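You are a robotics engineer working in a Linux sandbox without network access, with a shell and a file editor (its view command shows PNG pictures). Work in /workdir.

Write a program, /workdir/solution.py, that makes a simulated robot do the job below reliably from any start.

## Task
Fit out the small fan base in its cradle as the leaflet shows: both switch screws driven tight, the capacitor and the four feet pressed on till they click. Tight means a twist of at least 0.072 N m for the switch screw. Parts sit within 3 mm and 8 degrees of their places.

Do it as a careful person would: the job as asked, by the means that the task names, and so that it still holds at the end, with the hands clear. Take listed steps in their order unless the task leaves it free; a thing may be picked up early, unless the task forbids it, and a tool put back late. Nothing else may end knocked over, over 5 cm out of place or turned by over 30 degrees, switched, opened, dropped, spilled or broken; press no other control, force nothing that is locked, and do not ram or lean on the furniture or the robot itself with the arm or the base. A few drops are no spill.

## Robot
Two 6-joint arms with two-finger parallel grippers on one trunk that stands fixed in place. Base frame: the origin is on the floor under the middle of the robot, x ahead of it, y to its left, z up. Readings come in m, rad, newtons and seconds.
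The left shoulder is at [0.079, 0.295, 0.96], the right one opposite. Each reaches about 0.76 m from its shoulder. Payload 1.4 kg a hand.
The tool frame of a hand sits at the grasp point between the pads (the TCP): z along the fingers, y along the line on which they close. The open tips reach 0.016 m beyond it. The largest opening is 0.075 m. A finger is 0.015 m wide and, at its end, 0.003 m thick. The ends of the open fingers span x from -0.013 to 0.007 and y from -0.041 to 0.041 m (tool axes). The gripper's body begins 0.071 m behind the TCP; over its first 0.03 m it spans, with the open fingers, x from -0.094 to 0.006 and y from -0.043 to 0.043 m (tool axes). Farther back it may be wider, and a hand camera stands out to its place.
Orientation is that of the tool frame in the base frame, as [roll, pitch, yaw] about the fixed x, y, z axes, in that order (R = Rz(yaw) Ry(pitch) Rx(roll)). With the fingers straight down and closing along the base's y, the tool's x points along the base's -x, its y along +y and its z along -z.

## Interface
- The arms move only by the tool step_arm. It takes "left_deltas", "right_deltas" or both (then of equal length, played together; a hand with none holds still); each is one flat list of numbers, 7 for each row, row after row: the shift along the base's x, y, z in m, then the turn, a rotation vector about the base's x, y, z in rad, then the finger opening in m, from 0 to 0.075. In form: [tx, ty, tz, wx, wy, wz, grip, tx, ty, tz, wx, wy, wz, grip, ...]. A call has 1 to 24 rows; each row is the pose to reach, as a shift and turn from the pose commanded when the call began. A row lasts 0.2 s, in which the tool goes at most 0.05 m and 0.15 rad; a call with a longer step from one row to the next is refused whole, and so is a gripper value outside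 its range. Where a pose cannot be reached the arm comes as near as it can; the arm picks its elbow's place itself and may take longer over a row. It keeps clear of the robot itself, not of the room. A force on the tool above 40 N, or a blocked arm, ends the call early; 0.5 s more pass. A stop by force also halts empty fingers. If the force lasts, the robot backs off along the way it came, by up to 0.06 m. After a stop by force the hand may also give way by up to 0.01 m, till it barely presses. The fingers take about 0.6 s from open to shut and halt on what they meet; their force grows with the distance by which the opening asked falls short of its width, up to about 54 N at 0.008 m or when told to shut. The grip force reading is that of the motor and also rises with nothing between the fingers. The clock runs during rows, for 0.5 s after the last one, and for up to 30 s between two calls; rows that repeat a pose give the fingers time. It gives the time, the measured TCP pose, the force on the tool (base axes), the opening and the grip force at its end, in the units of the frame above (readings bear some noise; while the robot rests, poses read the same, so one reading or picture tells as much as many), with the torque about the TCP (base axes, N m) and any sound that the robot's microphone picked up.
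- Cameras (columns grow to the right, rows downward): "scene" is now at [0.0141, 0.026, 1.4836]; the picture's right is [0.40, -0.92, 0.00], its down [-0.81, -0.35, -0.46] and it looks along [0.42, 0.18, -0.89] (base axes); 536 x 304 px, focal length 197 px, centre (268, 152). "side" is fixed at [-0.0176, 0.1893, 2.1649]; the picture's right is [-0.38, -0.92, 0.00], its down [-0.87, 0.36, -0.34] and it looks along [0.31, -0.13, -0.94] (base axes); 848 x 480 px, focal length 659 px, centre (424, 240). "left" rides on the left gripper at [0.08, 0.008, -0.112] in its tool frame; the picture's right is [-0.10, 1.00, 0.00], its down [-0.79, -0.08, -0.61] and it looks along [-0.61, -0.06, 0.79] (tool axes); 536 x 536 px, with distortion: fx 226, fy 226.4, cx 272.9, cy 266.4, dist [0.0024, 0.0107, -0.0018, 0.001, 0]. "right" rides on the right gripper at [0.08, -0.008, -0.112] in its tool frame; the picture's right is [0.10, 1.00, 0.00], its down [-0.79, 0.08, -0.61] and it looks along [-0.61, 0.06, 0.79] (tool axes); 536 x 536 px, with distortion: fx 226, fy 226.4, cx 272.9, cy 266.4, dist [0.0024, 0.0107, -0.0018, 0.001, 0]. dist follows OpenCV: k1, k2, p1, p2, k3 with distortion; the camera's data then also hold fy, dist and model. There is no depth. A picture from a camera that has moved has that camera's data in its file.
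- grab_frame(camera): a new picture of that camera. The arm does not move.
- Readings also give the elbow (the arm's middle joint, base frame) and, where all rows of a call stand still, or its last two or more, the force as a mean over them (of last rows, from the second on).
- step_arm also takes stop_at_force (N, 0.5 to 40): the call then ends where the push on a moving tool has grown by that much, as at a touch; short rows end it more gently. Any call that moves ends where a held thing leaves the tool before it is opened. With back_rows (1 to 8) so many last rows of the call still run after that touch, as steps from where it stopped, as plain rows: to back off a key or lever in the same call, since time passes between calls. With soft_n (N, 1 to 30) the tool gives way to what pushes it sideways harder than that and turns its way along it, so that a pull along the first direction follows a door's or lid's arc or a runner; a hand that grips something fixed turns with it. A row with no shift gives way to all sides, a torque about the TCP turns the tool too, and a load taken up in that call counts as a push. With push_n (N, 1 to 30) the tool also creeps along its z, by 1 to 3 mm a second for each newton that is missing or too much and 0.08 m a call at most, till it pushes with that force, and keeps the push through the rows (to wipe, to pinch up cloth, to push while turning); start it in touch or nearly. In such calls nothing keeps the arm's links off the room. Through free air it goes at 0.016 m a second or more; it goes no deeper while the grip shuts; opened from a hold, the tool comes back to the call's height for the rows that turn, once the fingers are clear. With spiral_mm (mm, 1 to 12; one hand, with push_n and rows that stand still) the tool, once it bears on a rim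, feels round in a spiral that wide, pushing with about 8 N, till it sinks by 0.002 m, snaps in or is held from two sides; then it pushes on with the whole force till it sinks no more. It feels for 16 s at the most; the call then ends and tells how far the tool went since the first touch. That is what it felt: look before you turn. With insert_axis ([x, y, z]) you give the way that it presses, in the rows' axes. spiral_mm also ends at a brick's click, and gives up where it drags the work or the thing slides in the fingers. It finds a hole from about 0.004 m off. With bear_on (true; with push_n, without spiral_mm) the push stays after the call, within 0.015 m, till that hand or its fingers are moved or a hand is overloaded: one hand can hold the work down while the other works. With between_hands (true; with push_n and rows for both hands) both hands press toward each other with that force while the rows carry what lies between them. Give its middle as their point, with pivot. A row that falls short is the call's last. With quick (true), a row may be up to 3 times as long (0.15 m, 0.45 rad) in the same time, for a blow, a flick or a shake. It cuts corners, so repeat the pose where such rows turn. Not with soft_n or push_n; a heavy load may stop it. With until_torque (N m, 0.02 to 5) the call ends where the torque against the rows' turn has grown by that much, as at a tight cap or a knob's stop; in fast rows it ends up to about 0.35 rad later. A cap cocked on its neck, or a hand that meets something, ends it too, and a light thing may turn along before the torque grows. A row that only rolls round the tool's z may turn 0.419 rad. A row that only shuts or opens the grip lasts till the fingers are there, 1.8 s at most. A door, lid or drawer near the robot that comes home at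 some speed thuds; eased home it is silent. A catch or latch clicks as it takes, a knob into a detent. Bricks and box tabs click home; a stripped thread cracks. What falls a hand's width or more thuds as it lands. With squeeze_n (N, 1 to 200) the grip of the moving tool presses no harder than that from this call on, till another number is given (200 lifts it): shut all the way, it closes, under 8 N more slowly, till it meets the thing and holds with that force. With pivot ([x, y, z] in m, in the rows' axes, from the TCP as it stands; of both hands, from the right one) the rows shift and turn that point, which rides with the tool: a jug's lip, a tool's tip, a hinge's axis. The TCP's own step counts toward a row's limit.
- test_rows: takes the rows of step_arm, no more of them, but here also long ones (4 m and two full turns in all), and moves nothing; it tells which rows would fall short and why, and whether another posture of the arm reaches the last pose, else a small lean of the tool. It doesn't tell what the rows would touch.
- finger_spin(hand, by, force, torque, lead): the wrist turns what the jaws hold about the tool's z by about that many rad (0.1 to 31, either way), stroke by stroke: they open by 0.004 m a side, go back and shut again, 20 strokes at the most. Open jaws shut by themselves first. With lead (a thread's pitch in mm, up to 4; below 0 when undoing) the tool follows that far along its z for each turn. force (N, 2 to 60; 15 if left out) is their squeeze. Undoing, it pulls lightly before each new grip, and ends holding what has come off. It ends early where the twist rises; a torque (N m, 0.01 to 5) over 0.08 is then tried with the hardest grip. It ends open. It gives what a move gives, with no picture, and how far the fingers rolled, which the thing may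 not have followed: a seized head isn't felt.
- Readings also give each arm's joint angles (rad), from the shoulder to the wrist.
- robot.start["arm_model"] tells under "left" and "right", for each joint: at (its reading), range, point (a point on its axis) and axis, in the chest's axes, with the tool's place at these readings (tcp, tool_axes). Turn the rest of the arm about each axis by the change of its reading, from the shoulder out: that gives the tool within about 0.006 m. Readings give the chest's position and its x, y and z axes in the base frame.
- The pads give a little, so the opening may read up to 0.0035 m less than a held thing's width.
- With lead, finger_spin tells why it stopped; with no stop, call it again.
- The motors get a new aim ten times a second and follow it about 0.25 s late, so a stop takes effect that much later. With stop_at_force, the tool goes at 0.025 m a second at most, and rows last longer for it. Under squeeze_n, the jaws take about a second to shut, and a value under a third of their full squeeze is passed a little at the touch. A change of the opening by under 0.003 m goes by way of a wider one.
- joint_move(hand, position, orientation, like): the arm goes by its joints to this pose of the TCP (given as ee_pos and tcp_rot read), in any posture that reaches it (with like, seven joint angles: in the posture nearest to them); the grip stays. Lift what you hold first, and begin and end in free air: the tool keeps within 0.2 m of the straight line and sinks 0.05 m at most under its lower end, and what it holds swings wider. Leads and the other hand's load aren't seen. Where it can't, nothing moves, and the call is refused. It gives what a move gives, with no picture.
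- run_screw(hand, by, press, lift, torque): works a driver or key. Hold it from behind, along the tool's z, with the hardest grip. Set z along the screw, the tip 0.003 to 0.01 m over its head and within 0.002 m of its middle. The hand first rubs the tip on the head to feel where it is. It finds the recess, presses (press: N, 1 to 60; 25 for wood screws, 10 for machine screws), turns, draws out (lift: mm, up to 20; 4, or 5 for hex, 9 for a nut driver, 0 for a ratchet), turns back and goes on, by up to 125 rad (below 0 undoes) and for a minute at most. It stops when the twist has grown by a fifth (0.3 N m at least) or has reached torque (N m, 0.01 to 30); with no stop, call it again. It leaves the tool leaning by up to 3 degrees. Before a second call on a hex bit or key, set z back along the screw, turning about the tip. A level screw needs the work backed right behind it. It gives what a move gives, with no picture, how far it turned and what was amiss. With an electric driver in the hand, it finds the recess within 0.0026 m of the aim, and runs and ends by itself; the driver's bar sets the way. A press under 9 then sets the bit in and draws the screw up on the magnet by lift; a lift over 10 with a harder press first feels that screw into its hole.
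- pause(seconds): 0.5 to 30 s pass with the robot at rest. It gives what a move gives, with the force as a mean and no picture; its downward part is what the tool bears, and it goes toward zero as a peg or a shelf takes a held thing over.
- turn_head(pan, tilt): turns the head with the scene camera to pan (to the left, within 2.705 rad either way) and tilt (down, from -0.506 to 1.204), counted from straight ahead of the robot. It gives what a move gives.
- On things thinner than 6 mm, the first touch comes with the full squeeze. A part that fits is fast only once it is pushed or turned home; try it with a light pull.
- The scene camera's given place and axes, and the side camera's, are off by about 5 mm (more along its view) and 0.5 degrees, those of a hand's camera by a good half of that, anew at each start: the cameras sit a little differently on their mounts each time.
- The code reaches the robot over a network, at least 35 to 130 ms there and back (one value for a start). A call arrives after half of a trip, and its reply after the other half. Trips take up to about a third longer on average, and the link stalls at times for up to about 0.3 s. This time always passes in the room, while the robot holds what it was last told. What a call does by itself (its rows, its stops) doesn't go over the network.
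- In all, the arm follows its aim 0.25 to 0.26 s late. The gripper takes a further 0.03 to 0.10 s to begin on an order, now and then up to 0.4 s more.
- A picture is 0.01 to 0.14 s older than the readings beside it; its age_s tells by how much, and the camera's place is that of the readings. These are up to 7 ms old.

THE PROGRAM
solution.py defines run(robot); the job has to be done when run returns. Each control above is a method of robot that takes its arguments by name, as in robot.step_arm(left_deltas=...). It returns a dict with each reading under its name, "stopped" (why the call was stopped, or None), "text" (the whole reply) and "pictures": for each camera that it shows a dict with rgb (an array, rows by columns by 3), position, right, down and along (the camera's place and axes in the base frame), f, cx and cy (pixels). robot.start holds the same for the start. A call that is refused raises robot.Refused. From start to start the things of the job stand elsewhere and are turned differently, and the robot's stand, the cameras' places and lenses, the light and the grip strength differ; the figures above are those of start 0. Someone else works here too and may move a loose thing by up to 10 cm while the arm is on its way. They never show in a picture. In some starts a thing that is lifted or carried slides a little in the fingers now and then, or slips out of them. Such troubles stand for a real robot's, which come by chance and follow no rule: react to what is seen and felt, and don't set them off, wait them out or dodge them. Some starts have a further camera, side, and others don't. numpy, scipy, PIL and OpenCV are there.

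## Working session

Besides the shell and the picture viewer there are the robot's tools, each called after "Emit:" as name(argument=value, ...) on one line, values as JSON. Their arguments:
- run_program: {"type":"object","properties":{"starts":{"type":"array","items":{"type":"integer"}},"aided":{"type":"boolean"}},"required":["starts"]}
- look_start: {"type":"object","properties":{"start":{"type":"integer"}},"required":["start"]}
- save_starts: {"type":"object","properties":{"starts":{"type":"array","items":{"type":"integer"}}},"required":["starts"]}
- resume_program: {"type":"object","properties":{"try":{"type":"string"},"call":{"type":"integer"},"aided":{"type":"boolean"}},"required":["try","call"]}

Start 0 reads:
t: 0.0
left_ee_pos: [0.3272, 0.2247, 0.9948]
left_tcp_rot: [3.131, 0.003, 3.135]
left_wrist_force: [-1.0, 0.1, 0.6]
left_ft_torque: [0.0, -0.02, 0.0]
left_finger_gap: 0.075
left_grasp_force: 0.1
left_joint angles: [0.244, 0.183, 0.0, 1.564, 1.393, 1.581, 0.237]
left_elbow: [0.126, 0.2828, 1.2201]
right_ee_pos: [0.2816, -0.436, 0.9928]
right_tcp_rot: [-3.135, -0.009, 3.128]
right_wrist_force: [0.5, -0.1, 0.3]
right_ft_torque: [0.0, 0.03, 0.01]
right_finger_gap: 0.075
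right_grasp_force: 0.0
right_joint angles: [-0.469, 0.106, 0.0, 1.665, 1.377, 1.581, -0.456]
right_elbow: [0.103, -0.3221, 1.2229]
chest position: [0.0, -0.0001, 0.96]
chest axes: [[1.0, 0.0004, 0.0], [-0.0004, 1.0, 0.0], [0.0, 0.0, 1.0]]
head pan, tilt: [0.408, 1.089]
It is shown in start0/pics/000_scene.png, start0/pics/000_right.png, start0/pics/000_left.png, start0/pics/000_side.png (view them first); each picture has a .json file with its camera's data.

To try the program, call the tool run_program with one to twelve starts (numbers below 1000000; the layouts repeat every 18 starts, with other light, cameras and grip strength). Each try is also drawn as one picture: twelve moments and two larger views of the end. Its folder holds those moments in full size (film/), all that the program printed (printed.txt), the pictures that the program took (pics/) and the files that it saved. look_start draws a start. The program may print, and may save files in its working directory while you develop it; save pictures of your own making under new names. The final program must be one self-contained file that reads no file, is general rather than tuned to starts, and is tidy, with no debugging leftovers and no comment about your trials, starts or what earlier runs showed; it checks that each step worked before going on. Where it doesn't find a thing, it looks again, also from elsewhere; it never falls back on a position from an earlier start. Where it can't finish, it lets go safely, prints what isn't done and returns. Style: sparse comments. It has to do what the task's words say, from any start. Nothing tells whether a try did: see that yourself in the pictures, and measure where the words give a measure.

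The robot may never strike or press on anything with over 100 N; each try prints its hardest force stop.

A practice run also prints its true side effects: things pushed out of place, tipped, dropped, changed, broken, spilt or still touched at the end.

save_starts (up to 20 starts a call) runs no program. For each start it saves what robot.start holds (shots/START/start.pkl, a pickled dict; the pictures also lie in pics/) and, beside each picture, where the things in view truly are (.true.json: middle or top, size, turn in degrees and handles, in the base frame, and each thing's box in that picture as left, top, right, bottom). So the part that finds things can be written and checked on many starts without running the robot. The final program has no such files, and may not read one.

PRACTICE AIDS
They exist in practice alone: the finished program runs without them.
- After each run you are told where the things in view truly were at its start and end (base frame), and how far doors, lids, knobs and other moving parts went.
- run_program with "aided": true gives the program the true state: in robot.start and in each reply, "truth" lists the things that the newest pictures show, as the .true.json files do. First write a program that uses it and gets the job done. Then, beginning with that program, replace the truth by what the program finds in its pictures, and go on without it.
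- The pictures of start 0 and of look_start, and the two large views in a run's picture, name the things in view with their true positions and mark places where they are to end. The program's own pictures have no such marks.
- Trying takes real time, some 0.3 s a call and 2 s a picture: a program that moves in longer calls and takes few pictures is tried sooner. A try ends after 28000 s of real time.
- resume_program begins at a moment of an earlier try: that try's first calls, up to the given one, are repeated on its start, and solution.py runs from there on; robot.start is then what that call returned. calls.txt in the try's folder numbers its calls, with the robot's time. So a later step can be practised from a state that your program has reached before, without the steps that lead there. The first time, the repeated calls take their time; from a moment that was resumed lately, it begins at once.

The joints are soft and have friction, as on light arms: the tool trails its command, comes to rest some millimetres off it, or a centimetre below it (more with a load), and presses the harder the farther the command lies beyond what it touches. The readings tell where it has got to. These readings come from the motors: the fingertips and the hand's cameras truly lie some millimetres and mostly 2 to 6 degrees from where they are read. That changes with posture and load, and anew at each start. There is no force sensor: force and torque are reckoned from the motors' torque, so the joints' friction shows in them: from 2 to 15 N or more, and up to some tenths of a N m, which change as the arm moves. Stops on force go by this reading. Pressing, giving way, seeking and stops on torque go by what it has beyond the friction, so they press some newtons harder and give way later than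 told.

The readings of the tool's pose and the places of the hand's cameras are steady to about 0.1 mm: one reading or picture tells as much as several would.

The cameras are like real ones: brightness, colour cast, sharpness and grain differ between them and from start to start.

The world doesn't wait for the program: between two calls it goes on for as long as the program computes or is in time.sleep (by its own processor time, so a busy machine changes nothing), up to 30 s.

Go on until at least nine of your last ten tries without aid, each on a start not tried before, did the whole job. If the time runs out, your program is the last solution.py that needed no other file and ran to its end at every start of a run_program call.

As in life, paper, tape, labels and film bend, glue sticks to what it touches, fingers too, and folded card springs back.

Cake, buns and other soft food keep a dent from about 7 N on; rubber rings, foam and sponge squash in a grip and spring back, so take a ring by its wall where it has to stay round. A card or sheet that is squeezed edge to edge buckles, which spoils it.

```bash
cd /workdir; ls -laR . | head -50; for f in start0/pics/*.json; do echo $f; cat $f; echo; done; nproc; free -g; python3 -V
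```

```text
.:
total 16
drwxr-xr-x  4 agent agent 4096 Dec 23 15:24 .
drwxr-xr-x 22 root  root  4096 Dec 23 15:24 ..
drwxr-xr-x  2 agent agent 4096 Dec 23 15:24 pics
drwxr-xr-x  3 agent agent 4096 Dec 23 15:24 start0

./pics:
total 8
drwxr-xr-x 2 agent agent 4096 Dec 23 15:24 .
drwxr-xr-x 4 agent agent 4096 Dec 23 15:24 ..

./start0:
total 12
drwxr-xr-x 3 agent agent 4096 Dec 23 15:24 .
drwxr-xr-x 4 agent agent 4096 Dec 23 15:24 ..
drwxr-xr-x 2 agent agent 4096 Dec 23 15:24 pics

./start0/pics:
total 1664
drwxr-xr-x 2 agent agent   4096 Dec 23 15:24 .
drwxr-xr-x 3 agent agent   4096 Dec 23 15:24 ..
-rw-r--r-- 1 agent agent    274 Jan  1  1970 000_left.json
-rw-r--r-- 1 agent agent 360118 Jan  1  1970 000_left.png
-rw-r--r-- 1 agent agent    275 Jan  1  1970 000_right.json
-rw-r--r-- 1 agent agent 397098 Jan  1  1970 000_right.png
-rw-r--r-- 1 agent agent    196 Jan  1  1970 000_scene.json
-rw-r--r-- 1 agent agent 294495 Jan  1  1970 000_scene.png
-rw-r--r-- 1 agent agent    199 Jan  1  1970 000_side.json
-rw-r--r-- 1 agent agent 624263 Jan  1  1970 000_side.png
start0/pics/000_left.json
{"position": [0.2466, 0.2329, 1.1062], "right": [0.106, 0.9943, 0.0112], "down": [0.7829, -0.0904, 0.6157], "along": [0.6131, -0.0565, -0.788], "f": 226.0, "cx": 272.9, "cy": 266.4, "fy": 226.4, "dist": [0.0024, 0.0107, -0.0018, 0.001, 0], "model": "radial", "age_s": 0.039}
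start0/pics/000_right.json
{"position": [0.2027, -0.4424, 1.1049], "right": [-0.082, 0.9966, -0.0055], "down": [0.7932, 0.0686, 0.6051], "along": [0.6035, 0.0453, -0.7961], "f": 226.0, "cx": 272.9, "cy": 266.4, "fy": 226.4, "dist": [0.0024, 0.0107, -0.0018, 0.001, 0], "model": "radial", "age_s": 0.03}
start0/pics/000_scene.json
{"position": [0.0141, 0.026, 1.4836], "right": [0.397, -0.9178, 0.0], "down": [-0.8135, -0.3519, -0.4629], "along": [0.4248, 0.1838, -0.8864], "f": 196.7, "cx": 268.0, "cy": 152.0, "age_s": 0.048}
start0/pics/000_side.json
{"position": [-0.0176, 0.1893, 2.1649], "right": [-0.384, -0.9233, 0.0], "down": [-0.8687, 0.3613, -0.3389], "along": [0.3129, -0.1301, -0.9408], "f": 659.4, "cx": 424.0, "cy": 240.0, "age_s": 0.039}
2
               total        used        free      shared  buff/cache   available
Mem:               3           0           3           0           0           3
Swap:              0           0           0
Python 3.13.15
```

View /workdir/start0/pics/000_scene.png

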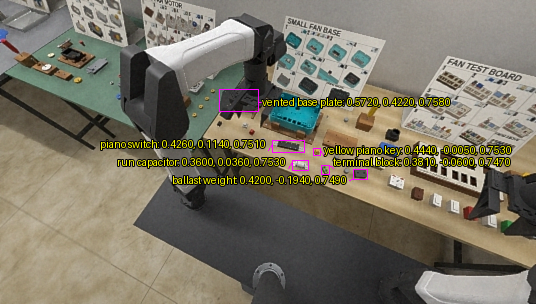

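View /workdir/start0/pics/000_side.png

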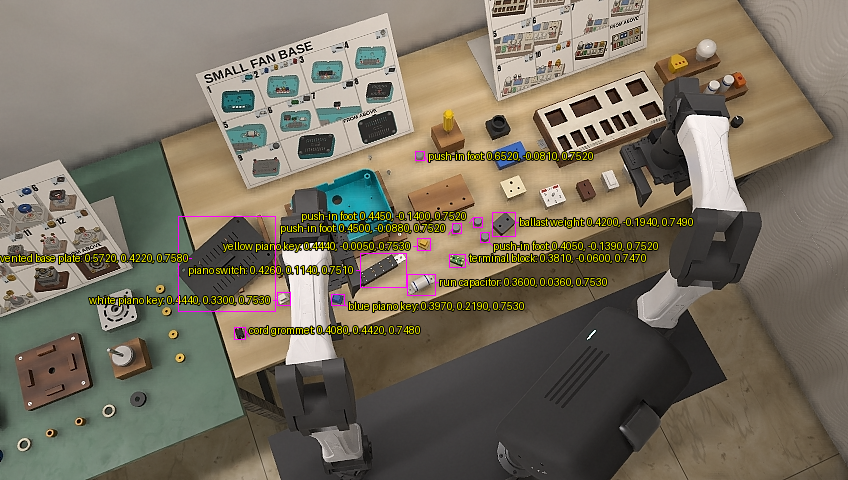

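View /workdir/start0/pics/000_left.png

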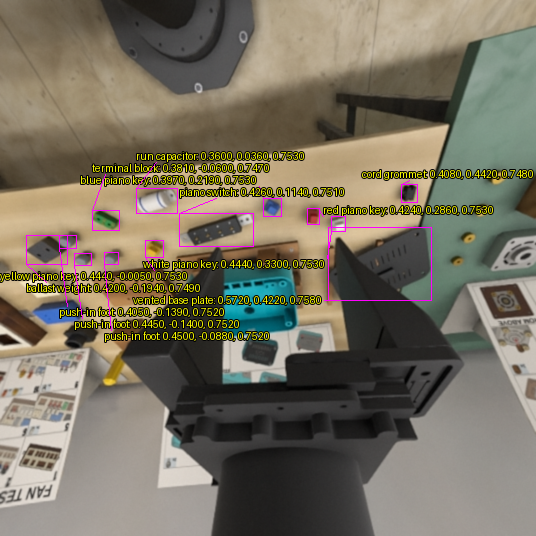

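View /workdir/start0/pics/000_right.png

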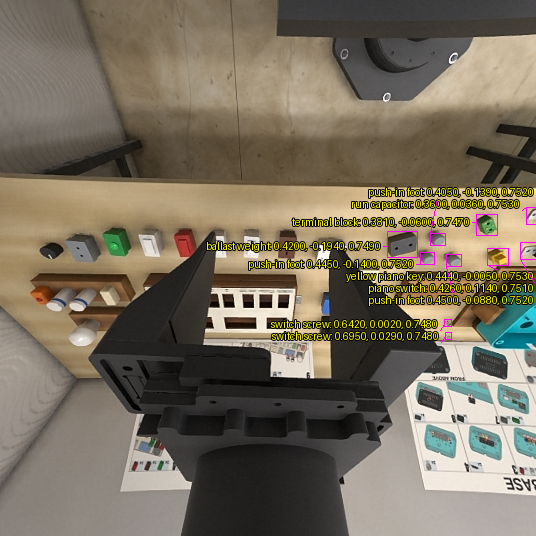

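Emit:
save_starts(starts=[0,1,2,3,4,5,6,7,8,9,10,11,12,13,14,15,16,17])

```text
shots/0: start.pkl, pics/000_scene.true.json, pics/000_right.true.json, pics/000_left.true.json, pics/000_side.true.json
shots/1: start.pkl, pics/000_scene.true.json, pics/000_right.true.json, pics/000_left.true.json, pics/000_side.true.json
shots/2: start.pkl, pics/000_scene.true.json, pics/000_right.true.json, pics/000_left.true.json, pics/000_side.true.json
shots/3: start.pkl, pics/000_scene.true.json, pics/000_right.true.json, pics/000_left.true.json, pics/000_side.true.json
shots/4: start.pkl, pics/000_scene.true.json, pics/000_right.true.json, pics/000_left.true.json, pics/000_side.true.json
shots/5: start.pkl, pics/000_scene.true.json, pics/000_right.true.json, pics/000_left.true.json, pics/000_side.true.json
shots/6: start.pkl, pics/000_scene.true.json, pics/000_right.true.json, pics/000_left.true.json, pics/000_side.true.json
shots/7: start.pkl, pics/000_scene.true.json, pics/000_right.true.json, pics/000_left.true.json, pics/000_side.true.json
shots/8: start.pkl, pics/000_scene.true.json, pics/000_right.true.json, pics/000_left.true.json, pics/000_side.true.json
shots/9: start.pkl, pics/000_scene.true.json, pics/000_right.true.json, pics/000_left.true.json, pics/000_side.true.json
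shots/10: start.pkl, pics/000_scene.true.json, pics/000_right.true.json, pics/000_left.true.json, pics/000_side.true.json
shots/11: start.pkl, pics/000_scene.true.json, pics/000_right.true.json, pics/000_left.true.json, pics/000_side.true.json
shots/12: start.pkl, pics/000_scene.true.json, pics/000_right.true.json, pics/000_left.true.json, pics/000_side.true.json
shots/13: start.pkl, pics/000_scene.true.json, pics/000_right.true.json, pics/000_left.true.json, pics/000_side.true.json
shots/14: start.pkl, pics/000_scene.true.json, pics/000_right.true.json, pics/000_left.true.json, pics/000_side.true.json
shots/15: start.pkl, pics/000_scene.true.json, pics/000_right.true.json, pics/000_left.true.json, pics/000_side.true.json
shots/16: start.pkl, pics/000_scene.true.json, pics/000_right.true.json, pics/000_left.true.json, pics/000_side.true.json
shots/17: start.pkl, pics/000_scene.true.json, pics/000_right.true.json, pics/000_left.true.json, pics/000_side.true.json
```

Emit:
look_start(start=1)

```text
t: 0.0
left_ee_pos: [0.3462, 0.242, 0.9958]
left_tcp_rot: [3.128, 0.007, 3.136]
left_wrist_force: [-0.2, 0.2, -0.9]
left_ft_torque: [0.01, -0.01, 0.01]
left_finger_gap: 0.0749
left_grasp_force: 0.2
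left_joint angles: [0.183, 0.241, 0.0, 1.491, 1.405, 1.585, 0.176]
left_elbow: [0.1423, 0.285, 1.2162]
right_ee_pos: [0.27, -0.0284, 0.9956]
right_tcp_rot: [3.135, 0.002, -3.121]
right_wrist_force: [0.2, 0.6, 0.3]
right_ft_torque: [0.02, 0.02, 0.0]
right_finger_gap: 0.0749
right_grasp_force: 0.1
right_joint angles: [0.819, 0.391, 0.0, 1.293, 1.452, 1.567, 0.798]
right_elbow: [0.1419, -0.2122, 1.204]
chest position: [0.0, -0.0001, 0.9601]
chest axes: [[1.0, 0.0004, 0.0], [-0.0004, 1.0, 0.0], [0.0, 0.0, 1.0]]
head pan, tilt: [0.021, 1.018]
pictures: runs/002_start1/pics/000_scene.png, runs/002_start1/pics/000_right.png, runs/002_start1/pics/000_left.png, runs/002_start1/pics/000_side.png
```

```bash
cd /workdir; ls shots/0 shots/0/pics; cat shots/0/pics/000_side.true.json; echo; cat shots/0/pics/000_left.true.json; python3 -c "
import pickle
d=pickle.load(open('shots/0/start.pkl','rb'))
for k,v in d.items():
    if k!='pictures': print(k,':',v)
print({k:{kk:(vv if kk!='rgb' else vv.shape) for kk,vv in v.items()} for k,v in d['pictures'].items()})
"; pip list 2>/dev/null
```

```text
shots/0:
pics
start.pkl

shots/0/pics:
000_left.json
000_left.png
000_left.true.json
000_right.json
000_right.png
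000_right.true.json
000_scene.json
000_scene.png
000_scene.true.json
000_side.json
000_side.png
000_side.true.json
{"time_s": 0.0, "things": [{"name": "red piano key", "centre": [0.424, 0.286, 0.753], "size": [0.019, 0.023, 0.026], "yaw": 80.0, "tilt": 0, "foot_top_z": [0.74, 0.766]}, {"name": "white piano key", "centre": [0.444, 0.33, 0.753], "size": [0.019, 0.023, 0.026], "yaw": -173.0, "tilt": 0, "foot_top_z": [0.74, 0.766], "box": [277, 292, 290, 305]}, {"name": "yellow piano key", "centre": [0.444, -0.005, 0.753], "size": [0.019, 0.023, 0.026], "yaw": 131.0, "tilt": 0, "foot_top_z": [0.74, 0.766], "box": [417, 238, 430, 250]}, {"name": "blue piano key", "centre": [0.397, 0.219, 0.753], "size": [0.019, 0.023, 0.026], "yaw": 142.0, "tilt": 0, "foot_top_z": [0.74, 0.766], "box": [331, 294, 344, 305]}, {"name": "piano switch", "centre": [0.426, 0.114, 0.751], "size": [0.138, 0.028, 0.022], "yaw": -80.0, "tilt": 0, "foot_top_z": [0.74, 0.761], "box": [360, 253, 406, 287]}, {"name": "ballast weight", "centre": [0.42, -0.194, 0.749], "size": [0.044, 0.034, 0.018], "yaw": -70.0, "tilt": 0, "foot_top_z": [0.74, 0.758], "box": [492, 212, 515, 236]}, {"name": "terminal block", "centre": [0.381, -0.06, 0.747], "size": [0.032, 0.016, 0.014], "yaw": 44.0, "tilt": 0, "foot_top_z": [0.74, 0.754], "box": [449, 254, 465, 267]}, {"name": "cord grommet", "centre": [0.408, 0.442, 0.748], "size": [0.022, 0.013, 0.015], "yaw": 180.0, "tilt": 0, "foot_top_z": [0.74, 0.755], "box": [234, 327, 245, 339]}, {"name": "vented base plate", "centre": [0.572, 0.422, 0.758], "size": [0.193, 0.143, 0.012], "yaw": -69.0, "tilt": 6, "foot_top_z": [0.739, 0.776], "box": [178, 216, 275, 311]}, {"name": "switch screw", "centre": [0.695, 0.029, 0.748], "size": [0.009, 0.009, 0.016], "yaw": -19.0, "tilt": 0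, "foot_top_z": [0.74, 0.756]}, {"name": "switch screw", "centre": [0.642, 0.002, 0.748], "size": [0.009, 0.009, 0.016], "yaw": -19.0, "tilt": 0, "foot_top_z": [0.74, 0.756]}, {"name": "run capacitor", "centre": [0.36, 0.036, 0.753], "size": [0.064, 0.024, 0.027], "yaw": -83.0, "tilt": 0, "foot_top_z": [0.74, 0.766], "box": [407, 274, 435, 295]}, {"name": "push-in foot", "centre": [0.652, -0.081, 0.752], "size": [0.02, 0.02, 0.024], "yaw": 26.0, "tilt": 0, "foot_top_z": [0.74, 0.764], "box": [415, 151, 424, 160]}, {"name": "push-in foot", "centre": [0.405, -0.139, 0.752], "size": [0.02, 0.02, 0.024], "yaw": 92.0, "tilt": 0, "foot_top_z": [0.74, 0.764], "box": [480, 232, 489, 242]}, {"name": "push-in foot", "centre": [0.445, -0.14, 0.752], "size": [0.02, 0.02, 0.024], "yaw": 106.0, "tilt": 0, "foot_top_z": [0.74, 0.764], "box": [473, 217, 482, 227]}, {"name": "push-in foot", "centre": [0.45, -0.088, 0.752], "size": [0.02, 0.02, 0.024], "yaw": 71.0, "tilt": 0, "foot_top_z": [0.74, 0.764], "box": [452, 223, 461, 233]}]}
{"time_s": 0.0, "things": [{"name": "red piano key", "centre": [0.424, 0.286, 0.753], "size": [0.019, 0.023, 0.026], "yaw": 80.0, "tilt": 0, "foot_top_z": [0.74, 0.766], "box": [307, 208, 319, 224]}, {"name": "white piano key", "centre": [0.444, 0.33, 0.753], "size": [0.019, 0.023, 0.026], "yaw": -173.0, "tilt": 0, "foot_top_z": [0.74, 0.766], "box": [331, 216, 345, 231]}, {"name": "yellow piano key", "centre": [0.444, -0.005, 0.753], "size": [0.019, 0.023, 0.026], "yaw": 131.0, "tilt": 0, "foot_top_z": [0.74, 0.766], "box": [145, 240, 163, 257]}, {"name": "blue piano key", "centre": [0.397, 0.219, 0.753], "size": [0.019, 0.023, 0.026], "yaw": 142.0, "tilt": 0, "foot_top_z": [0.74, 0.766], "box": [263, 198, 281, 216]}, {"name": "piano switch", "centre": [0.426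, 0.114, 0.751], "size": [0.138, 0.028, 0.022], "yaw": -80.0, "tilt": 0, "foot_top_z": [0.74, 0.761], "box": [179, 213, 253, 246]}, {"name": "ballast weight", "centre": [0.42, -0.194, 0.749], "size": [0.044, 0.034, 0.018], "yaw": -70.0, "tilt": 0, "foot_top_z": [0.74, 0.758], "box": [26, 235, 67, 264]}, {"name": "terminal block", "centre": [0.381, -0.06, 0.747], "size": [0.032, 0.016, 0.014], "yaw": 44.0, "tilt": 0, "foot_top_z": [0.74, 0.754], "box": [92, 210, 119, 230]}, {"name": "cord grommet", "centre": [0.408, 0.442, 0.748], "size": [0.022, 0.013, 0.015], "yaw": 180.0, "tilt": 0, "foot_top_z": [0.74, 0.755], "box": [401, 184, 417, 202]}, {"name": "vented base plate", "centre": [0.572, 0.422, 0.758], "size": [0.193, 0.143, 0.012], "yaw": -69.0, "tilt": 6, "foot_top_z": [0.739, 0.776], "box": [328, 227, 431, 300]}, {"name": "switch screw", "centre": [0.695, 0.029, 0.748], "size": [0.009, 0.009, 0.016], "yaw": -19.0, "tilt": 0, "foot_top_z": [0.74, 0.756]}, {"name": "switch screw", "centre": [0.642, 0.002, 0.748], "size": [0.009, 0.009, 0.016], "yaw": -19.0, "tilt": 0, "foot_top_z": [0.74, 0.756]}, {"name": "run capacitor", "centre": [0.36, 0.036, 0.753], "size": [0.064, 0.024, 0.027], "yaw": -83.0, "tilt": 0, "foot_top_z": [0.74, 0.766], "box": [136, 188, 177, 213]}, {"name": "push-in foot", "centre": [0.652, -0.081, 0.752], "size": [0.02, 0.02, 0.024], "yaw": 26.0, "tilt": 0, "foot_top_z": [0.74, 0.764]}, {"name": "push-in foot", "centre": [0.405, -0.139, 0.752], "size": [0.02, 0.02, 0.024], "yaw": 92.0, "tilt": 0, "foot_top_z": [0.74, 0.764], "box": [59, 235, 76, 248]}, {"name": "push-in foot", "centre": [0.445, -0.14, 0.752], "size": [0.02, 0.02, 0.024], "yaw": 106.0, "tilt": 0, "foot_top_z": [0.74, 0.764], "box": [74, 253, 91, 265]}, {"name": "push-in foot", "centre":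 [0.45, -0.088, 0.752], "size": [0.02, 0.02, 0.024], "yaw": 71.0, "tilt": 0, "foot_top_z": [0.74, 0.764], "box": [104, 252, 118, 264]}]}stopped : None
text : t: 0.0
left_ee_pos: [0.3272, 0.2247, 0.9948]
left_tcp_rot: [3.131, 0.003, 3.135]
left_wrist_force: [-1.0, 0.1, 0.6]
left_ft_torque: [0.0, -0.02, 0.0]
left_finger_gap: 0.075
left_grasp_force: 0.1
left_joint angles: [0.244, 0.183, 0.0, 1.564, 1.393, 1.581, 0.237]
left_elbow: [0.126, 0.2828, 1.2201]
right_ee_pos: [0.2816, -0.436, 0.9928]
right_tcp_rot: [-3.135, -0.009, 3.128]
right_wrist_force: [0.5, -0.1, 0.3]
right_ft_torque: [0.0, 0.03, 0.01]
right_finger_gap: 0.075
right_grasp_force: 0.0
right_joint angles: [-0.469, 0.106, 0.0, 1.665, 1.377, 1.581, -0.456]
right_elbow: [0.103, -0.3221, 1.2229]
chest position: [0.0, -0.0001, 0.96]
chest axes: [[1.0, 0.0004, 0.0], [-0.0004, 1.0, 0.0], [0.0, 0.0, 1.0]]
head pan, tilt: [0.408, 1.089]
t : 0.0
left_ee_pos : [0.3272, 0.2247, 0.9948]
left_tcp_rot : [3.131, 0.003, 3.135]
left_wrist_force : [-1.0, 0.1, 0.6]
left_ft_torque : [0.0, -0.02, 0.0]
left_finger_gap : 0.075
left_grasp_force : 0.1
left_joint angles : [0.244, 0.183, 0.0, 1.564, 1.393, 1.581, 0.237]
left_elbow : [0.126, 0.2828, 1.2201]
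right_ee_pos : [0.2816, -0.436, 0.9928]
right_tcp_rot : [-3.135, -0.009, 3.128]
right_wrist_force : [0.5, -0.1, 0.3]
right_ft_torque : [0.0, 0.03, 0.01]
right_finger_gap : 0.075
right_grasp_force : 0.0
right_joint angles : [-0.469, 0.106, 0.0, 1.665, 1.377, 1.581, -0.456]
right_elbow : [0.103, -0.3221, 1.2229]
chest position : [0.0, -0.0001, 0.96]
chest axes : [[1.0, 0.0004, 0.0], [-0.0004, 1.0, 0.0], [0.0, 0.0, 1.0]]
head pan, tilt : [0.408, 1.089]
arm_model : {'left': {'at': [0.24487, 0.18361, 0.0, 1.56451, 1.3919, 1.58214, 0.23684], 'range': [[-2.58309, 3.01942], [-1.53589, 2.05949], [0.0, 0.0], [0.03491, 3.05433], [-1.53589, 1.53589], [0.03491, 3.10669], [-2.05949, 2.05949]], 'point': [[0.06, 0.3, -0.0409], [0.0794, 0.2951, 0.0], [0.0794, 0.2951, 0.0], [0.1262, 0.2834, 0.2596], [0.3704, 0.2224, 0.2754], [0.4088, 0.2129, 0.2015], [0.3707, 0.2228, 0.1661]], 'axis': [[0.0, 0.0, -1.0], [0.2424, 0.9702, 0.0], [0.0, 0.0, 0.0], [0.2424, 0.9702, 0.0], [0.2424, 0.9702, 0.0], [0.9702, -0.2424, 0.0015], [-0.0042, -0.0106, 0.9999]], 'slides': [False, False, False, False, False, False, False], 'tcp': [0.3272, 0.2245, 0.0349], 'tool_axes': [[-1.0, 0.0079, -0.0041], [0.0079, 0.9999, 0.0106], [0.0042, 0.0106, -0.9999]]}, 'right': {'at': [-0.47019, 0.10577, 0.0, 1.66487, 1.37654, 1.58074, -0.45518], 'range': [[-2.58309, 3.01942], [-1.53589, 2.05949], [0.0, 0.0], [0.03491, 3.05433], [-1.53589, 1.53589], [0.03491, 3.10669], [-2.05949, 2.05949]], 'point': [[0.06, -0.3, -0.0409], [0.0778, -0.309, 0.0], [0.0778, -0.309, 0.0], [0.1027, -0.3217, 0.2625], [0.3274, -0.4359, 0.2727], [0.3622, -0.4536, 0.1984], [0.3267, -0.4359, 0.1634]], 'axis': [[0.0, 0.0, 1.0], [0.4531, 0.8914, 0.0], [0.0, 0.0, 0.0], [0.4531, 0.8914, 0.0], [0.4531, 0.8914, 0.0], [-0.8914, 0.4531, 0.0057], [-0.0096, -0.0062,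 -0.9999]], 'slides': [False, False, False, False, False, False, False], 'tcp': [0.2814, -0.4361, 0.0328], 'tool_axes': [[-0.9998, 0.0151, 0.0095], [0.015, 0.9999, -0.0064], [-0.0096, -0.0062, -0.9999]]}}
{'scene': {'position': array([0.0141, 0.026 , 1.4836]), 'right': array([ 0.397 , -0.9178,  0.    ]), 'down': array([-0.8135, -0.3519, -0.4629]), 'along': array([ 0.4248,  0.1838, -0.8864]), 'f': 196.7, 'cx': 268.0, 'cy': 152.0, 'age_s': 0.048, 'rgb': (304, 536, 3)}, 'right': {'position': array([ 0.2027, -0.4424,  1.1049]), 'right': array([-0.082 ,  0.9966, -0.0055]), 'down': array([0.7932, 0.0686, 0.6051]), 'along': array([ 0.6035,  0.0453, -0.7961]), 'f': 226.0, 'cx': 272.9, 'cy': 266.4, 'fy': 226.4, 'dist': array([ 0.0024,  0.0107, -0.0018,  0.001 ,  0.    ]), 'model': 'radial', 'age_s': 0.03, 'rgb': (536, 536, 3)}, 'left': {'position': array([0.2466, 0.2329, 1.1062]), 'right': array([0.106 , 0.9943, 0.0112]), 'down': array([ 0.7829, -0.0904,  0.6157]), 'along': array([ 0.6131, -0.0565, -0.788 ]), 'f': 226.0, 'cx': 272.9, 'cy': 266.4, 'fy': 226.4, 'dist': array([ 0.0024,  0.0107, -0.0018,  0.001 ,  0.    ]), 'model': 'radial', 'age_s': 0.039, 'rgb': (536, 536, 3)}, 'side': {'position': array([-0.0176,  0.1893,  2.1649]), 'right': array([-0.384 , -0.9233,  0.    ]), 'down': array([-0.8687,  0.3613, -0.3389]), 'along': array([ 0.3129, -0.1301, -0.9408]), 'f': 659.4, 'cx': 424.0, 'cy': 240.0, 'age_s': 0.039, 'rgb': (480, 848, 3)}}
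```

View /workdir/runs/002_start1/pics/000_side.png

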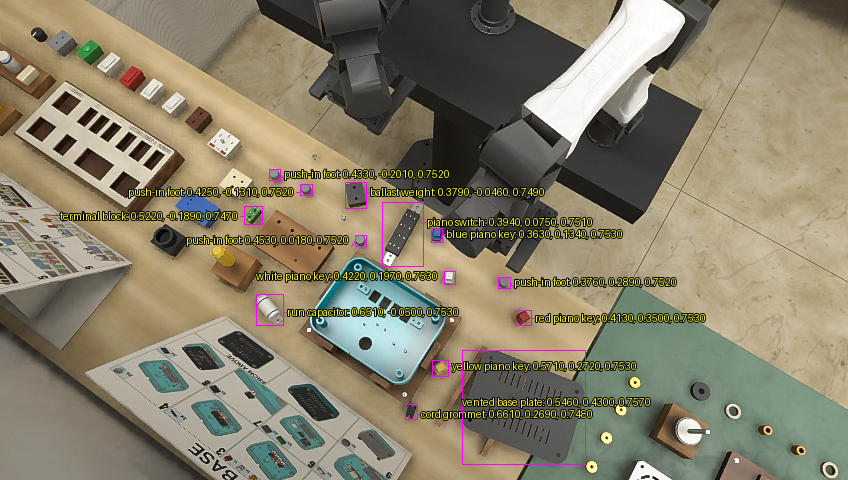

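View /workdir/shots/0/pics/000_side.png

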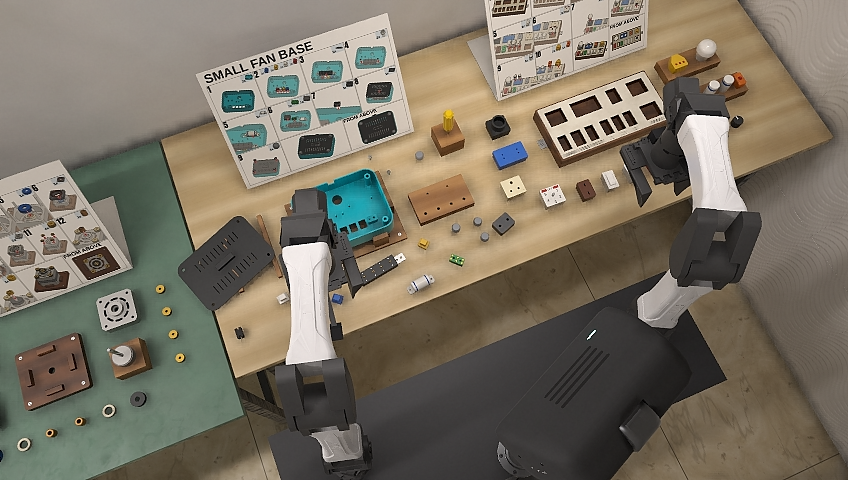

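```bash
cd /workdir; python3 -c "
import json,glob,os
for s in range(18):
    fs=sorted(glob.glob(f'shots/{s}/pics/*.true.json'))
    names={}
    print('== start',s,[os.path.basename(f) for f in fs])
    d=json.load(open(fs[0]))
    allt={}
    for f in fs:
        for t in json.load(open(f))['things']:
            allt[(t['name'],tuple(t['centre']))]=t
    for k,t in allt.items():
        print('  ',t['name'],t['centre'],t['size'],t['yaw'],t['tilt'],t['foot_top_z'], {kk:v for kk,v in t.items() if kk not in ('name','centre','size','yaw','tilt','foot_top_z','box')})
" | head -150; python3 -m pip list 2>/dev/null; python3 -c "
import cv2,scipy,numpy,PIL;print(cv2.__version__,scipy.__version__,numpy.__version__,PIL.__version__)"; which gcc g++ cc; python3 -c "import torch" ; python3 -c "import sklearn"; python3 -c "import matplotlib"
```

```text
== start 0 ['000_left.true.json', '000_right.true.json', '000_scene.true.json', '000_side.true.json']
   red piano key [0.424, 0.286, 0.753] [0.019, 0.023, 0.026] 80.0 0 [0.74, 0.766] {}
   white piano key [0.444, 0.33, 0.753] [0.019, 0.023, 0.026] -173.0 0 [0.74, 0.766] {}
   yellow piano key [0.444, -0.005, 0.753] [0.019, 0.023, 0.026] 131.0 0 [0.74, 0.766] {}
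   blue piano key [0.397, 0.219, 0.753] [0.019, 0.023, 0.026] 142.0 0 [0.74, 0.766] {}
   piano switch [0.426, 0.114, 0.751] [0.138, 0.028, 0.022] -80.0 0 [0.74, 0.761] {}
   ballast weight [0.42, -0.194, 0.749] [0.044, 0.034, 0.018] -70.0 0 [0.74, 0.758] {}
   terminal block [0.381, -0.06, 0.747] [0.032, 0.016, 0.014] 44.0 0 [0.74, 0.754] {}
   cord grommet [0.408, 0.442, 0.748] [0.022, 0.013, 0.015] 180.0 0 [0.74, 0.755] {}
   vented base plate [0.572, 0.422, 0.758] [0.193, 0.143, 0.012] -69.0 6 [0.739, 0.776] {}
   switch screw [0.695, 0.029, 0.748] [0.009, 0.009, 0.016] -19.0 0 [0.74, 0.756] {}
   switch screw [0.642, 0.002, 0.748] [0.009, 0.009, 0.016] -19.0 0 [0.74, 0.756] {}
   run capacitor [0.36, 0.036, 0.753] [0.064, 0.024, 0.027] -83.0 0 [0.74, 0.766] {}
   push-in foot [0.652, -0.081, 0.752] [0.02, 0.02, 0.024] 26.0 0 [0.74, 0.764] {}
   push-in foot [0.405, -0.139, 0.752] [0.02, 0.02, 0.024] 92.0 0 [0.74, 0.764] {}
   push-in foot [0.445, -0.14, 0.752] [0.02, 0.02, 0.024] 106.0 0 [0.74, 0.764] {}
   push-in foot [0.45, -0.088, 0.752] [0.02, 0.02, 0.024] 71.0 0 [0.74, 0.764] {}
== start 1 ['000_left.true.json', '000_right.true.json', '000_scene.true.json', '000_side.true.json']
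   red piano key [0.413, 0.35, 0.753] [0.019, 0.023, 0.026] 64.0 0 [0.74, 0.766] {}
   white piano key [0.422, 0.197, 0.753] [0.019, 0.023, 0.026] 118.0 0 [0.74, 0.766] {}
   yellow piano key [0.571, 0.272, 0.753] [0.019, 0.023, 0.026] -116.0 0 [0.74, 0.766] {}
   blue piano key [0.363, 0.134, 0.753] [0.019, 0.023, 0.026] -63.0 0 [0.74, 0.766] {}
   piano switch [0.394, 0.075, 0.751] [0.138, 0.028, 0.022] -174.0 0 [0.74, 0.761] {}
   ballast weight [0.379, -0.046, 0.749] [0.044, 0.034, 0.018] -136.0 0 [0.74, 0.758] {}
   terminal block [0.522, -0.189, 0.747] [0.032, 0.016, 0.014] 178.0 0 [0.74, 0.754] {}
   cord grommet [0.661, 0.269, 0.748] [0.022, 0.013, 0.015] 14.0 0 [0.74, 0.755] {}
   vented base plate [0.546, 0.43, 0.757] [0.193, 0.143, 0.012] 102.0 6 [0.74, 0.774] {}
   switch screw [0.432, -0.037, 0.748] [0.009, 0.009, 0.016] -21.0 0 [0.74, 0.756] {}
   switch screw [0.357, -0.161, 0.748] [0.009, 0.009, 0.016] -177.0 0 [0.74, 0.756] {}
   run capacitor [0.651, -0.05, 0.753] [0.064, 0.024, 0.027] -106.0 0 [0.74, 0.766] {}
   push-in foot [0.376, 0.289, 0.752] [0.02, 0.02, 0.024] 122.0 0 [0.74, 0.764] {}
   push-in foot [0.425, -0.131, 0.752] [0.02, 0.02, 0.024] 118.0 0 [0.74, 0.764] {}
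   push-in foot [0.433, -0.201, 0.752] [0.02, 0.02, 0.024] 71.0 0 [0.74, 0.764] {}
   push-in foot [0.453, 0.018, 0.752] [0.02, 0.02, 0.024] -120.0 0 [0.74, 0.764] {}
== start 2 ['000_left.true.json', '000_right.true.json', '000_scene.true.json', '000_side.true.json']
   red piano key [0.333, 0.214, 0.753] [0.019, 0.023, 0.026] 179.0 0 [0.74, 0.766] {}
   white piano key [0.138, 0.537, 0.753] [0.019, 0.023, 0.026] -44.0 0 [0.74, 0.766] {}
   yellow piano key [0.176, 0.432, 0.753] [0.019, 0.023, 0.026] 179.0 0 [0.74, 0.766] {}
   blue piano key [0.303, 0.35, 0.753] [0.019, 0.023, 0.026] 175.0 0 [0.74, 0.766] {}
   piano switch [0.402, 0.262, 0.751] [0.138, 0.028, 0.022] -45.0 0 [0.74, 0.761] {}
   ballast weight [0.609, 0.367, 0.749] [0.044, 0.034, 0.018] -165.0 0 [0.74, 0.758] {}
   terminal block [0.559, 0.103, 0.747] [0.032, 0.016, 0.014] 112.0 0 [0.74, 0.754] {}
   cord grommet [0.309, 0.486, 0.748] [0.022, 0.013, 0.015] 149.0 0 [0.74, 0.755] {}
   vented base plate [0.248, 0.639, 0.757] [0.193, 0.143, 0.012] 67.0 6 [0.739, 0.775] {}
   switch screw [0.421, 0.134, 0.748] [0.009, 0.009, 0.016] 177.0 0 [0.74, 0.756] {}
   run capacitor [0.506, 0.179, 0.753] [0.064, 0.024, 0.027] -127.0 0 [0.74, 0.766] {}
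   push-in foot [0.534, 0.509, 0.752] [0.02, 0.02, 0.024] -157.0 0 [0.74, 0.764] {}
   push-in foot [0.481, 0.568, 0.752] [0.02, 0.02, 0.024] -120.0 0 [0.74, 0.764] {}
   push-in foot [0.655, 0.331, 0.752] [0.02, 0.02, 0.024] -86.0 0 [0.74, 0.764] {}
   push-in foot [0.488, 0.098, 0.752] [0.02, 0.02, 0.024] 150.0 0 [0.74, 0.764] {}
   small fan base [0.442, 0.428, 0.787] [0.2, 0.15, 0.066] -45.0 0 [0.754, 0.82] {}
== start 3 ['000_left.true.json', '000_right.true.json', '000_scene.true.json', '000_side.true.json']
   red piano key [0.298, 0.251, 0.753] [0.019, 0.023, 0.026] 95.0 0 [0.74, 0.766] {}
   white piano key [0.307, 0.197, 0.753] [0.019, 0.023, 0.026] -82.0 0 [0.74, 0.766] {}
   yellow piano key [0.325, -0.027, 0.753] [0.019, 0.023, 0.026] -177.0 0 [0.74, 0.766] {}
   blue piano key [0.32, 0.146, 0.753] [0.019, 0.023, 0.026] 89.0 0 [0.74, 0.766] {}
   piano switch [0.392, 0.007, 0.751] [0.138, 0.028, 0.022] -81.0 0 [0.74, 0.761] {}
   ballast weight [0.599, -0.039, 0.749] [0.044, 0.034, 0.018] -23.0 0 [0.74, 0.758] {}
   terminal block [0.38, -0.174, 0.747] [0.032, 0.016, 0.014] 23.0 0 [0.74, 0.754] {}
   cord grommet [0.317, 0.407, 0.748] [0.022, 0.013, 0.015] -38.0 0 [0.74, 0.755] {}
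   vented base plate [0.493, 0.448, 0.755] [0.193, 0.143, 0.012] 123.0 4 [0.739, 0.77] {}
   switch screw [0.324, -0.189, 0.748] [0.009, 0.009, 0.016] 158.0 0 [0.74, 0.756] {}
   switch screw [0.542, -0.041, 0.748] [0.009, 0.009, 0.016] -126.0 0 [0.74, 0.756] {}
   run capacitor [0.333, -0.114, 0.753] [0.064, 0.024, 0.027] -46.0 0 [0.74, 0.766] {}
   push-in foot [0.618, 0.076, 0.752] [0.02, 0.02, 0.024] 57.0 0 [0.74, 0.764] {}
   push-in foot [0.607, -0.105, 0.752] [0.02, 0.02, 0.024] -174.0 0 [0.74, 0.764] {}
   push-in foot [0.318, 0.039, 0.752] [0.02, 0.02, 0.024] -156.0 0 [0.74, 0.764] {}
   push-in foot [0.468, -0.194, 0.752] [0.02, 0.02, 0.024] 149.0 0 [0.74, 0.764] {}
== start 4 ['000_left.true.json', '000_right.true.json', '000_scene.true.json', '000_side.true.json']
   red piano key [0.646, 0.252, 0.753] [0.019, 0.023, 0.026] 4.0 0 [0.74, 0.766] {}
   white piano key [0.42, 0.396, 0.753] [0.019, 0.023, 0.026] -124.0 0 [0.74, 0.766] {}
   yellow piano key [0.631, 0.076, 0.753] [0.019, 0.023, 0.026] 22.0 0 [0.74, 0.766] {}
   blue piano key [0.296, 0.191, 0.753] [0.019, 0.023, 0.026] -41.0 0 [0.74, 0.766] {}
   piano switch [0.392, 0.127, 0.751] [0.138, 0.028, 0.022] 84.0 0 [0.74, 0.761] {}
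   ballast weight [0.561, -0.06, 0.749] [0.044, 0.034, 0.018] -170.0 0 [0.74, 0.758] {}
   terminal block [0.361, -0.157, 0.747] [0.032, 0.016, 0.014] -112.0 0 [0.74, 0.754] {}
   cord grommet [0.315, 0.372, 0.748] [0.022, 0.013, 0.015] -44.0 0 [0.74, 0.755] {}
   vented base plate [0.553, 0.364, 0.758] [0.193, 0.143, 0.012] 1.0 0 [0.752, 0.764] {}
   switch screw [0.388, -0.224, 0.748] [0.009, 0.009, 0.016] -117.0 0 [0.74, 0.756] {}
   switch screw [0.313, -0.138, 0.748] [0.009, 0.009, 0.016] 140.0 0 [0.74, 0.756] {}
   run capacitor [0.389, -0.071, 0.753] [0.064, 0.024, 0.027] -11.0 0 [0.74, 0.766] {}
   push-in foot [0.385, -0.016, 0.752] [0.02, 0.02, 0.024] -21.0 0 [0.74, 0.764] {}
   push-in foot [0.305, 0.071, 0.752] [0.02, 0.02, 0.024] 106.0 0 [0.74, 0.764] {}
   push-in foot [0.595, 0.007, 0.752] [0.02, 0.02, 0.024] -16.0 0 [0.74, 0.764] {}
   push-in foot [0.635, 0.016, 0.752] [0.02, 0.02, 0.024] 102.0 0 [0.74, 0.764] {}
== start 5 ['000_left.true.json', '000_right.true.json', '000_scene.true.json', '000_side.true.json']
   red piano key [0.506, 0.254, 0.753] [0.019, 0.023, 0.026] 124.0 0 [0.74, 0.766] {}
   white piano key [0.49, 0.091, 0.753] [0.019, 0.023, 0.026] 10.0 0 [0.74, 0.766] {}
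   yellow piano key [0.49, 0.342, 0.753] [0.019, 0.023, 0.026] 132.0 0 [0.74, 0.766] {}
   blue piano key [0.413, 0.096, 0.753] [0.019, 0.023, 0.026] 68.0 0 [0.74, 0.766] {}
   piano switch [0.456, -0.043, 0.751] [0.138, 0.028, 0.022] -93.0 0 [0.74, 0.761] {}
   ballast weight [0.672, -0.138, 0.749] [0.044, 0.034, 0.018] 15.0 0 [0.74, 0.758] {}
   terminal block [0.739, -0.114, 0.747] [0.032, 0.016, 0.014] 70.0 0 [0.74, 0.754] {}
   cord grommet [0.575, 0.178, 0.748] [0.022, 0.013, 0.015] -82.0 0 [0.74, 0.755] {}
   vented base plate [0.631, 0.324, 0.757] [0.193, 0.143, 0.012] -104.0 6 [0.739, 0.775] {}
   switch screw [0.503, -0.053, 0.748] [0.009, 0.009, 0.016] -37.0 0 [0.74, 0.756] {}
   switch screw [0.409, -0.004, 0.748] [0.009, 0.009, 0.016] 78.0 0 [0.74, 0.756] {}
   run capacitor [0.469, -0.198, 0.753] [0.064, 0.024, 0.027] -96.0 0 [0.74, 0.766] {}
   push-in foot [0.423, -0.166, 0.752] [0.02, 0.02, 0.024] 76.0 0 [0.74, 0.764] {}
   push-in foot [0.489, -0.317, 0.752] [0.02, 0.02, 0.024] 5.0 0 [0.74, 0.764] {}
   push-in foot [0.434, -0.296, 0.752] [0.02, 0.02, 0.024] -3.0 0 [0.74, 0.764] {}
   push-in foot [0.525, -0.264, 0.752] [0.02, 0.02, 0.024] -104.0 0 [0.74, 0.764] {}
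== start 6 ['000_left.true.json', '000_right.true.json', '000_scene.true.json', '000_side.true.json']
   red piano key [0.33, 0.33, 0.753] [0.019, 0.023, 0.026] 94.0 0 [0.74, 0.766] {}
   white piano key [0.387, 0.284, 0.753] [0.019, 0.023, 0.026] 12.0 0 [0.74, 0.766] {}
   yellow piano key [0.395, -0.018, 0.753] [0.019, 0.023, 0.026] -93.0 0 [0.74, 0.766] {}
   blue piano key [0.621, 0.332, 0.753] [0.019, 0.023, 0.026] 20.0 0 [0.74, 0.766] {}
   piano switch [0.368, 0.44, 0.751] [0.138, 0.028, 0.022] 83.0 0 [0.74, 0.761] {}
   ballast weight [0.402, -0.11, 0.749] [0.044, 0.034, 0.018] -96.0 0 [0.74, 0.758] {}
   terminal block [0.482, -0.132, 0.747] [0.032, 0.016, 0.014] -21.0 0 [0.74, 0.754] {}
   cord grommet [0.392, 0.214, 0.748] [0.022, 0.013, 0.015] 76.0 0 [0.74, 0.755] {}
   vented base plate [0.554, 0.496, 0.755] [0.193, 0.143, 0.012] 95.0 5 [0.74, 0.771] {}
   switch screw [0.542, -0.064, 0.748] [0.009, 0.009, 0.016] 177.0 0 [0.74, 0.756] {}
   run capacitor [0.331, -0.047, 0.753] [0.064, 0.024, 0.027] 36.0 0 [0.74, 0.766] {}
   push-in foot [0.296, 0.275, 0.752] [0.02, 0.02, 0.024] -99.0 0 [0.74, 0.764] {}
   push-in foot [0.329, -0.196, 0.752] [0.02, 0.02, 0.024] -99.0 0 [0.74, 0.764] {}
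   push-in foot [0.367, 0.142, 0.752] [0.02, 0.02, 0.024] 111.0 0 [0.74, 0.764] {}
   push-in foot [0.556, 0.029, 0.752] [0.02, 0.02, 0.024] -19.0 0 [0.74, 0.764] {}
   small fan base [0.515, 0.19, 0.787] [0.2, 0.15, 0.066] -90.0 0 [0.754, 0.82] {}
== start 7 ['000_left.true.json', '000_right.true.json', '000_scene.true.json', '000_side.true.json']
   red piano key [0.48, 0.19, 0.753] [0.019, 0.023, 0.026] 59.0 0 [0.74, 0.766] {}
   white piano key [0.496, 0.32, 0.753] [0.019, 0.023, 0.026] 17.0 0 [0.74, 0.766] {}
   yellow piano key [0.405, 0.005, 0.753] [0.019, 0.023, 0.026] -47.0 0 [0.74, 0.766] {}
   blue piano key [0.406, 0.376, 0.753] [0.019, 0.023, 0.026] -66.0 0 [0.74, 0.766] {}
   piano switch [0.457, 0.027, 0.751] [0.138, 0.028, 0.022] -84.0 0 [0.74, 0.761] {}
   ballast weight [0.692, -0.055, 0.749] [0.044, 0.034, 0.018] -2.0 0 [0.74, 0.758] {}
   terminal block [0.511, -0.066, 0.747] [0.032, 0.016, 0.014] 55.0 0 [0.74, 0.754] {}
   cord grommet [0.433, 0.175, 0.748] [0.022, 0.013, 0.015] -18.0 0 [0.74, 0.755] {}
   vented base plate [0.633, 0.397, 0.758] [0.193, 0.143, 0.012] -104.0 0 [0.752, 0.765] {}
   switch screw [0.38, 0.117, 0.748] [0.009, 0.009, 0.016] -125.0 0 [0.74, 0.756] {}
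   switch screw [0.397, -0.04, 0.748] [0.009, 0.009, 0.016] -150.0 0 [0.74, 0.756] {}
   run capacitor [0.472, -0.219, 0.753] [0.064, 0.024, 0.027] 81.0 0 [0.74, 0.766] {}
   push-in foot [0.456, -0.082, 0.752] [0.02, 0.02, 0.024] -31.0 0 [0.74, 0.764] {}
   push-in foot [0.739, -0.009, 0.752] [0.02, 0.02, 0.024] 105.0 0 [0.74, 0.764] {}
   push-in foot [0.684, -0.014, 0.748] [0.02, 0.02, 0.024] 56.0 58 [0.73, 0.766] {}
   push-in foot [0.683, -0.176, 0.75] [0.02, 0.02, 0.024] 119.0 90 [0.736, 0.764] {}
== start 8 ['000_left.true.json', '000_right.true.json', '000_scene.true.json', '000_side.true.json']
   red piano key [0.436, 0.052, 0.753] [0.019, 0.023, 0.026] -31.0 0 [0.74, 0.766] {}
   white piano key [0.439, 0.113, 0.753] [0.019, 0.023, 0.026] -21.0 0 [0.74, 0.766] {}
   yellow piano key [0.355, 0.33, 0.753] [0.019, 0.023, 0.026] 119.0 0 [0.74, 0.766] {}
   blue piano key [0.384, 0.388, 0.753] [0.019, 0.023, 0.026] 147.0 0 [0.74, 0.766] {}
   piano switch [0.341, -0.003, 0.751] [0.138, 0.028, 0.022] 88.0 0 [0.74, 0.761] {}
   ballast weight [0.652, -0.032, 0.749] [0.044, 0.034, 0.018] 127.0 0 [0.74, 0.758] {}
   terminal block [0.375, -0.162, 0.747] [0.032, 0.016, 0.014] -101.0 0 [0.74, 0.754] {}
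   cord grommet [0.389, 0.226, 0.748] [0.022, 0.013, 0.015] 75.0 0 [0.74, 0.755] {}
   vented base plate [0.614, 0.36, 0.758] [0.193, 0.143, 0.012] 97.0 0 [0.752, 0.765] {}
   switch screw [0.344, 0.145, 0.748] [0.009, 0.009, 0.016] -144.0 0 [0.74, 0.756] {}
   switch screw [0.405, -0.145, 0.743] [0.009, 0.009, 0.016] -23.0 78 [0.736, 0.751] {}
   run capacitor [0.438, -0.044, 0.753] [0.064, 0.024, 0.027] -46.0 0 [0.74, 0.766] {}
   push-in foot [0.419, -0.256, 0.752] [0.02, 0.02, 0.024] -16.0 0 [0.74, 0.764] {}
4.12.0 1.16.1 2.3.5 12.3.0Traceback (most recent call last):
  File "<string>", line 13, in <module>
    print('  ',t['name'],t['centre'],t['size'],t['yaw'],t['tilt'],t['foot_top_z'], {kk:v for kk,v in t.items() if kk not in ('name','centre','size','yaw','tilt','foot_top_z','box')})
    ~~~~~^^^^^^^^^^^^^^^^^^^^^^^^^^^^^^^^^^^^^^^^^^^^^^^^^^^^^^^^^^^^^^^^^^^^^^^^^^^^^^^^^^^^^^^^^^^^^^^^^^^^^^^^^^^^^^^^^^^^^^^^^^^^^^^^^^^^^^^^^^^^^^^^^^^^^^^^^^^^^^^^^^^^^^^^^^^^^
BrokenPipeError: [Errno 32] Broken pipe
which: no gcc in (/usr/local/sbin:/usr/local/bin:/usr/sbin:/usr/bin:/sbin:/bin)
which: no g++ in (/usr/local/sbin:/usr/local/bin:/usr/sbin:/usr/bin:/sbin:/bin)
which: no cc in (/usr/local/sbin:/usr/local/bin:/usr/sbin:/usr/bin:/sbin:/bin)
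Traceback (most recent call last):
  File "<string>", line 1, in <module>
    import torch
ModuleNotFoundError: No module named 'torch'
Traceback (most recent call last):
  File "<string>", line 1, in <module>
    import sklearn
ModuleNotFoundError: No module named 'sklearn'
Traceback (most recent call last):
  File "<string>", line 1, in <module>
    import matplotlib
ModuleNotFoundError: No module named 'matplotlib'
```

```bash
cd /workdir; mkdir -p tmp; python3 -c "
from PIL import Image
for g in range(3):
    W=Image.new('RGB',(848*2,480*3))
    for i in range(6):
        W.paste(Image.open(f'shots/{g*6+i}/pics/000_side.png'),((i%2)*848,(i//2)*480))
    W.save(f'tmp/side{g}.png')
"
```

```text
(no output)
```

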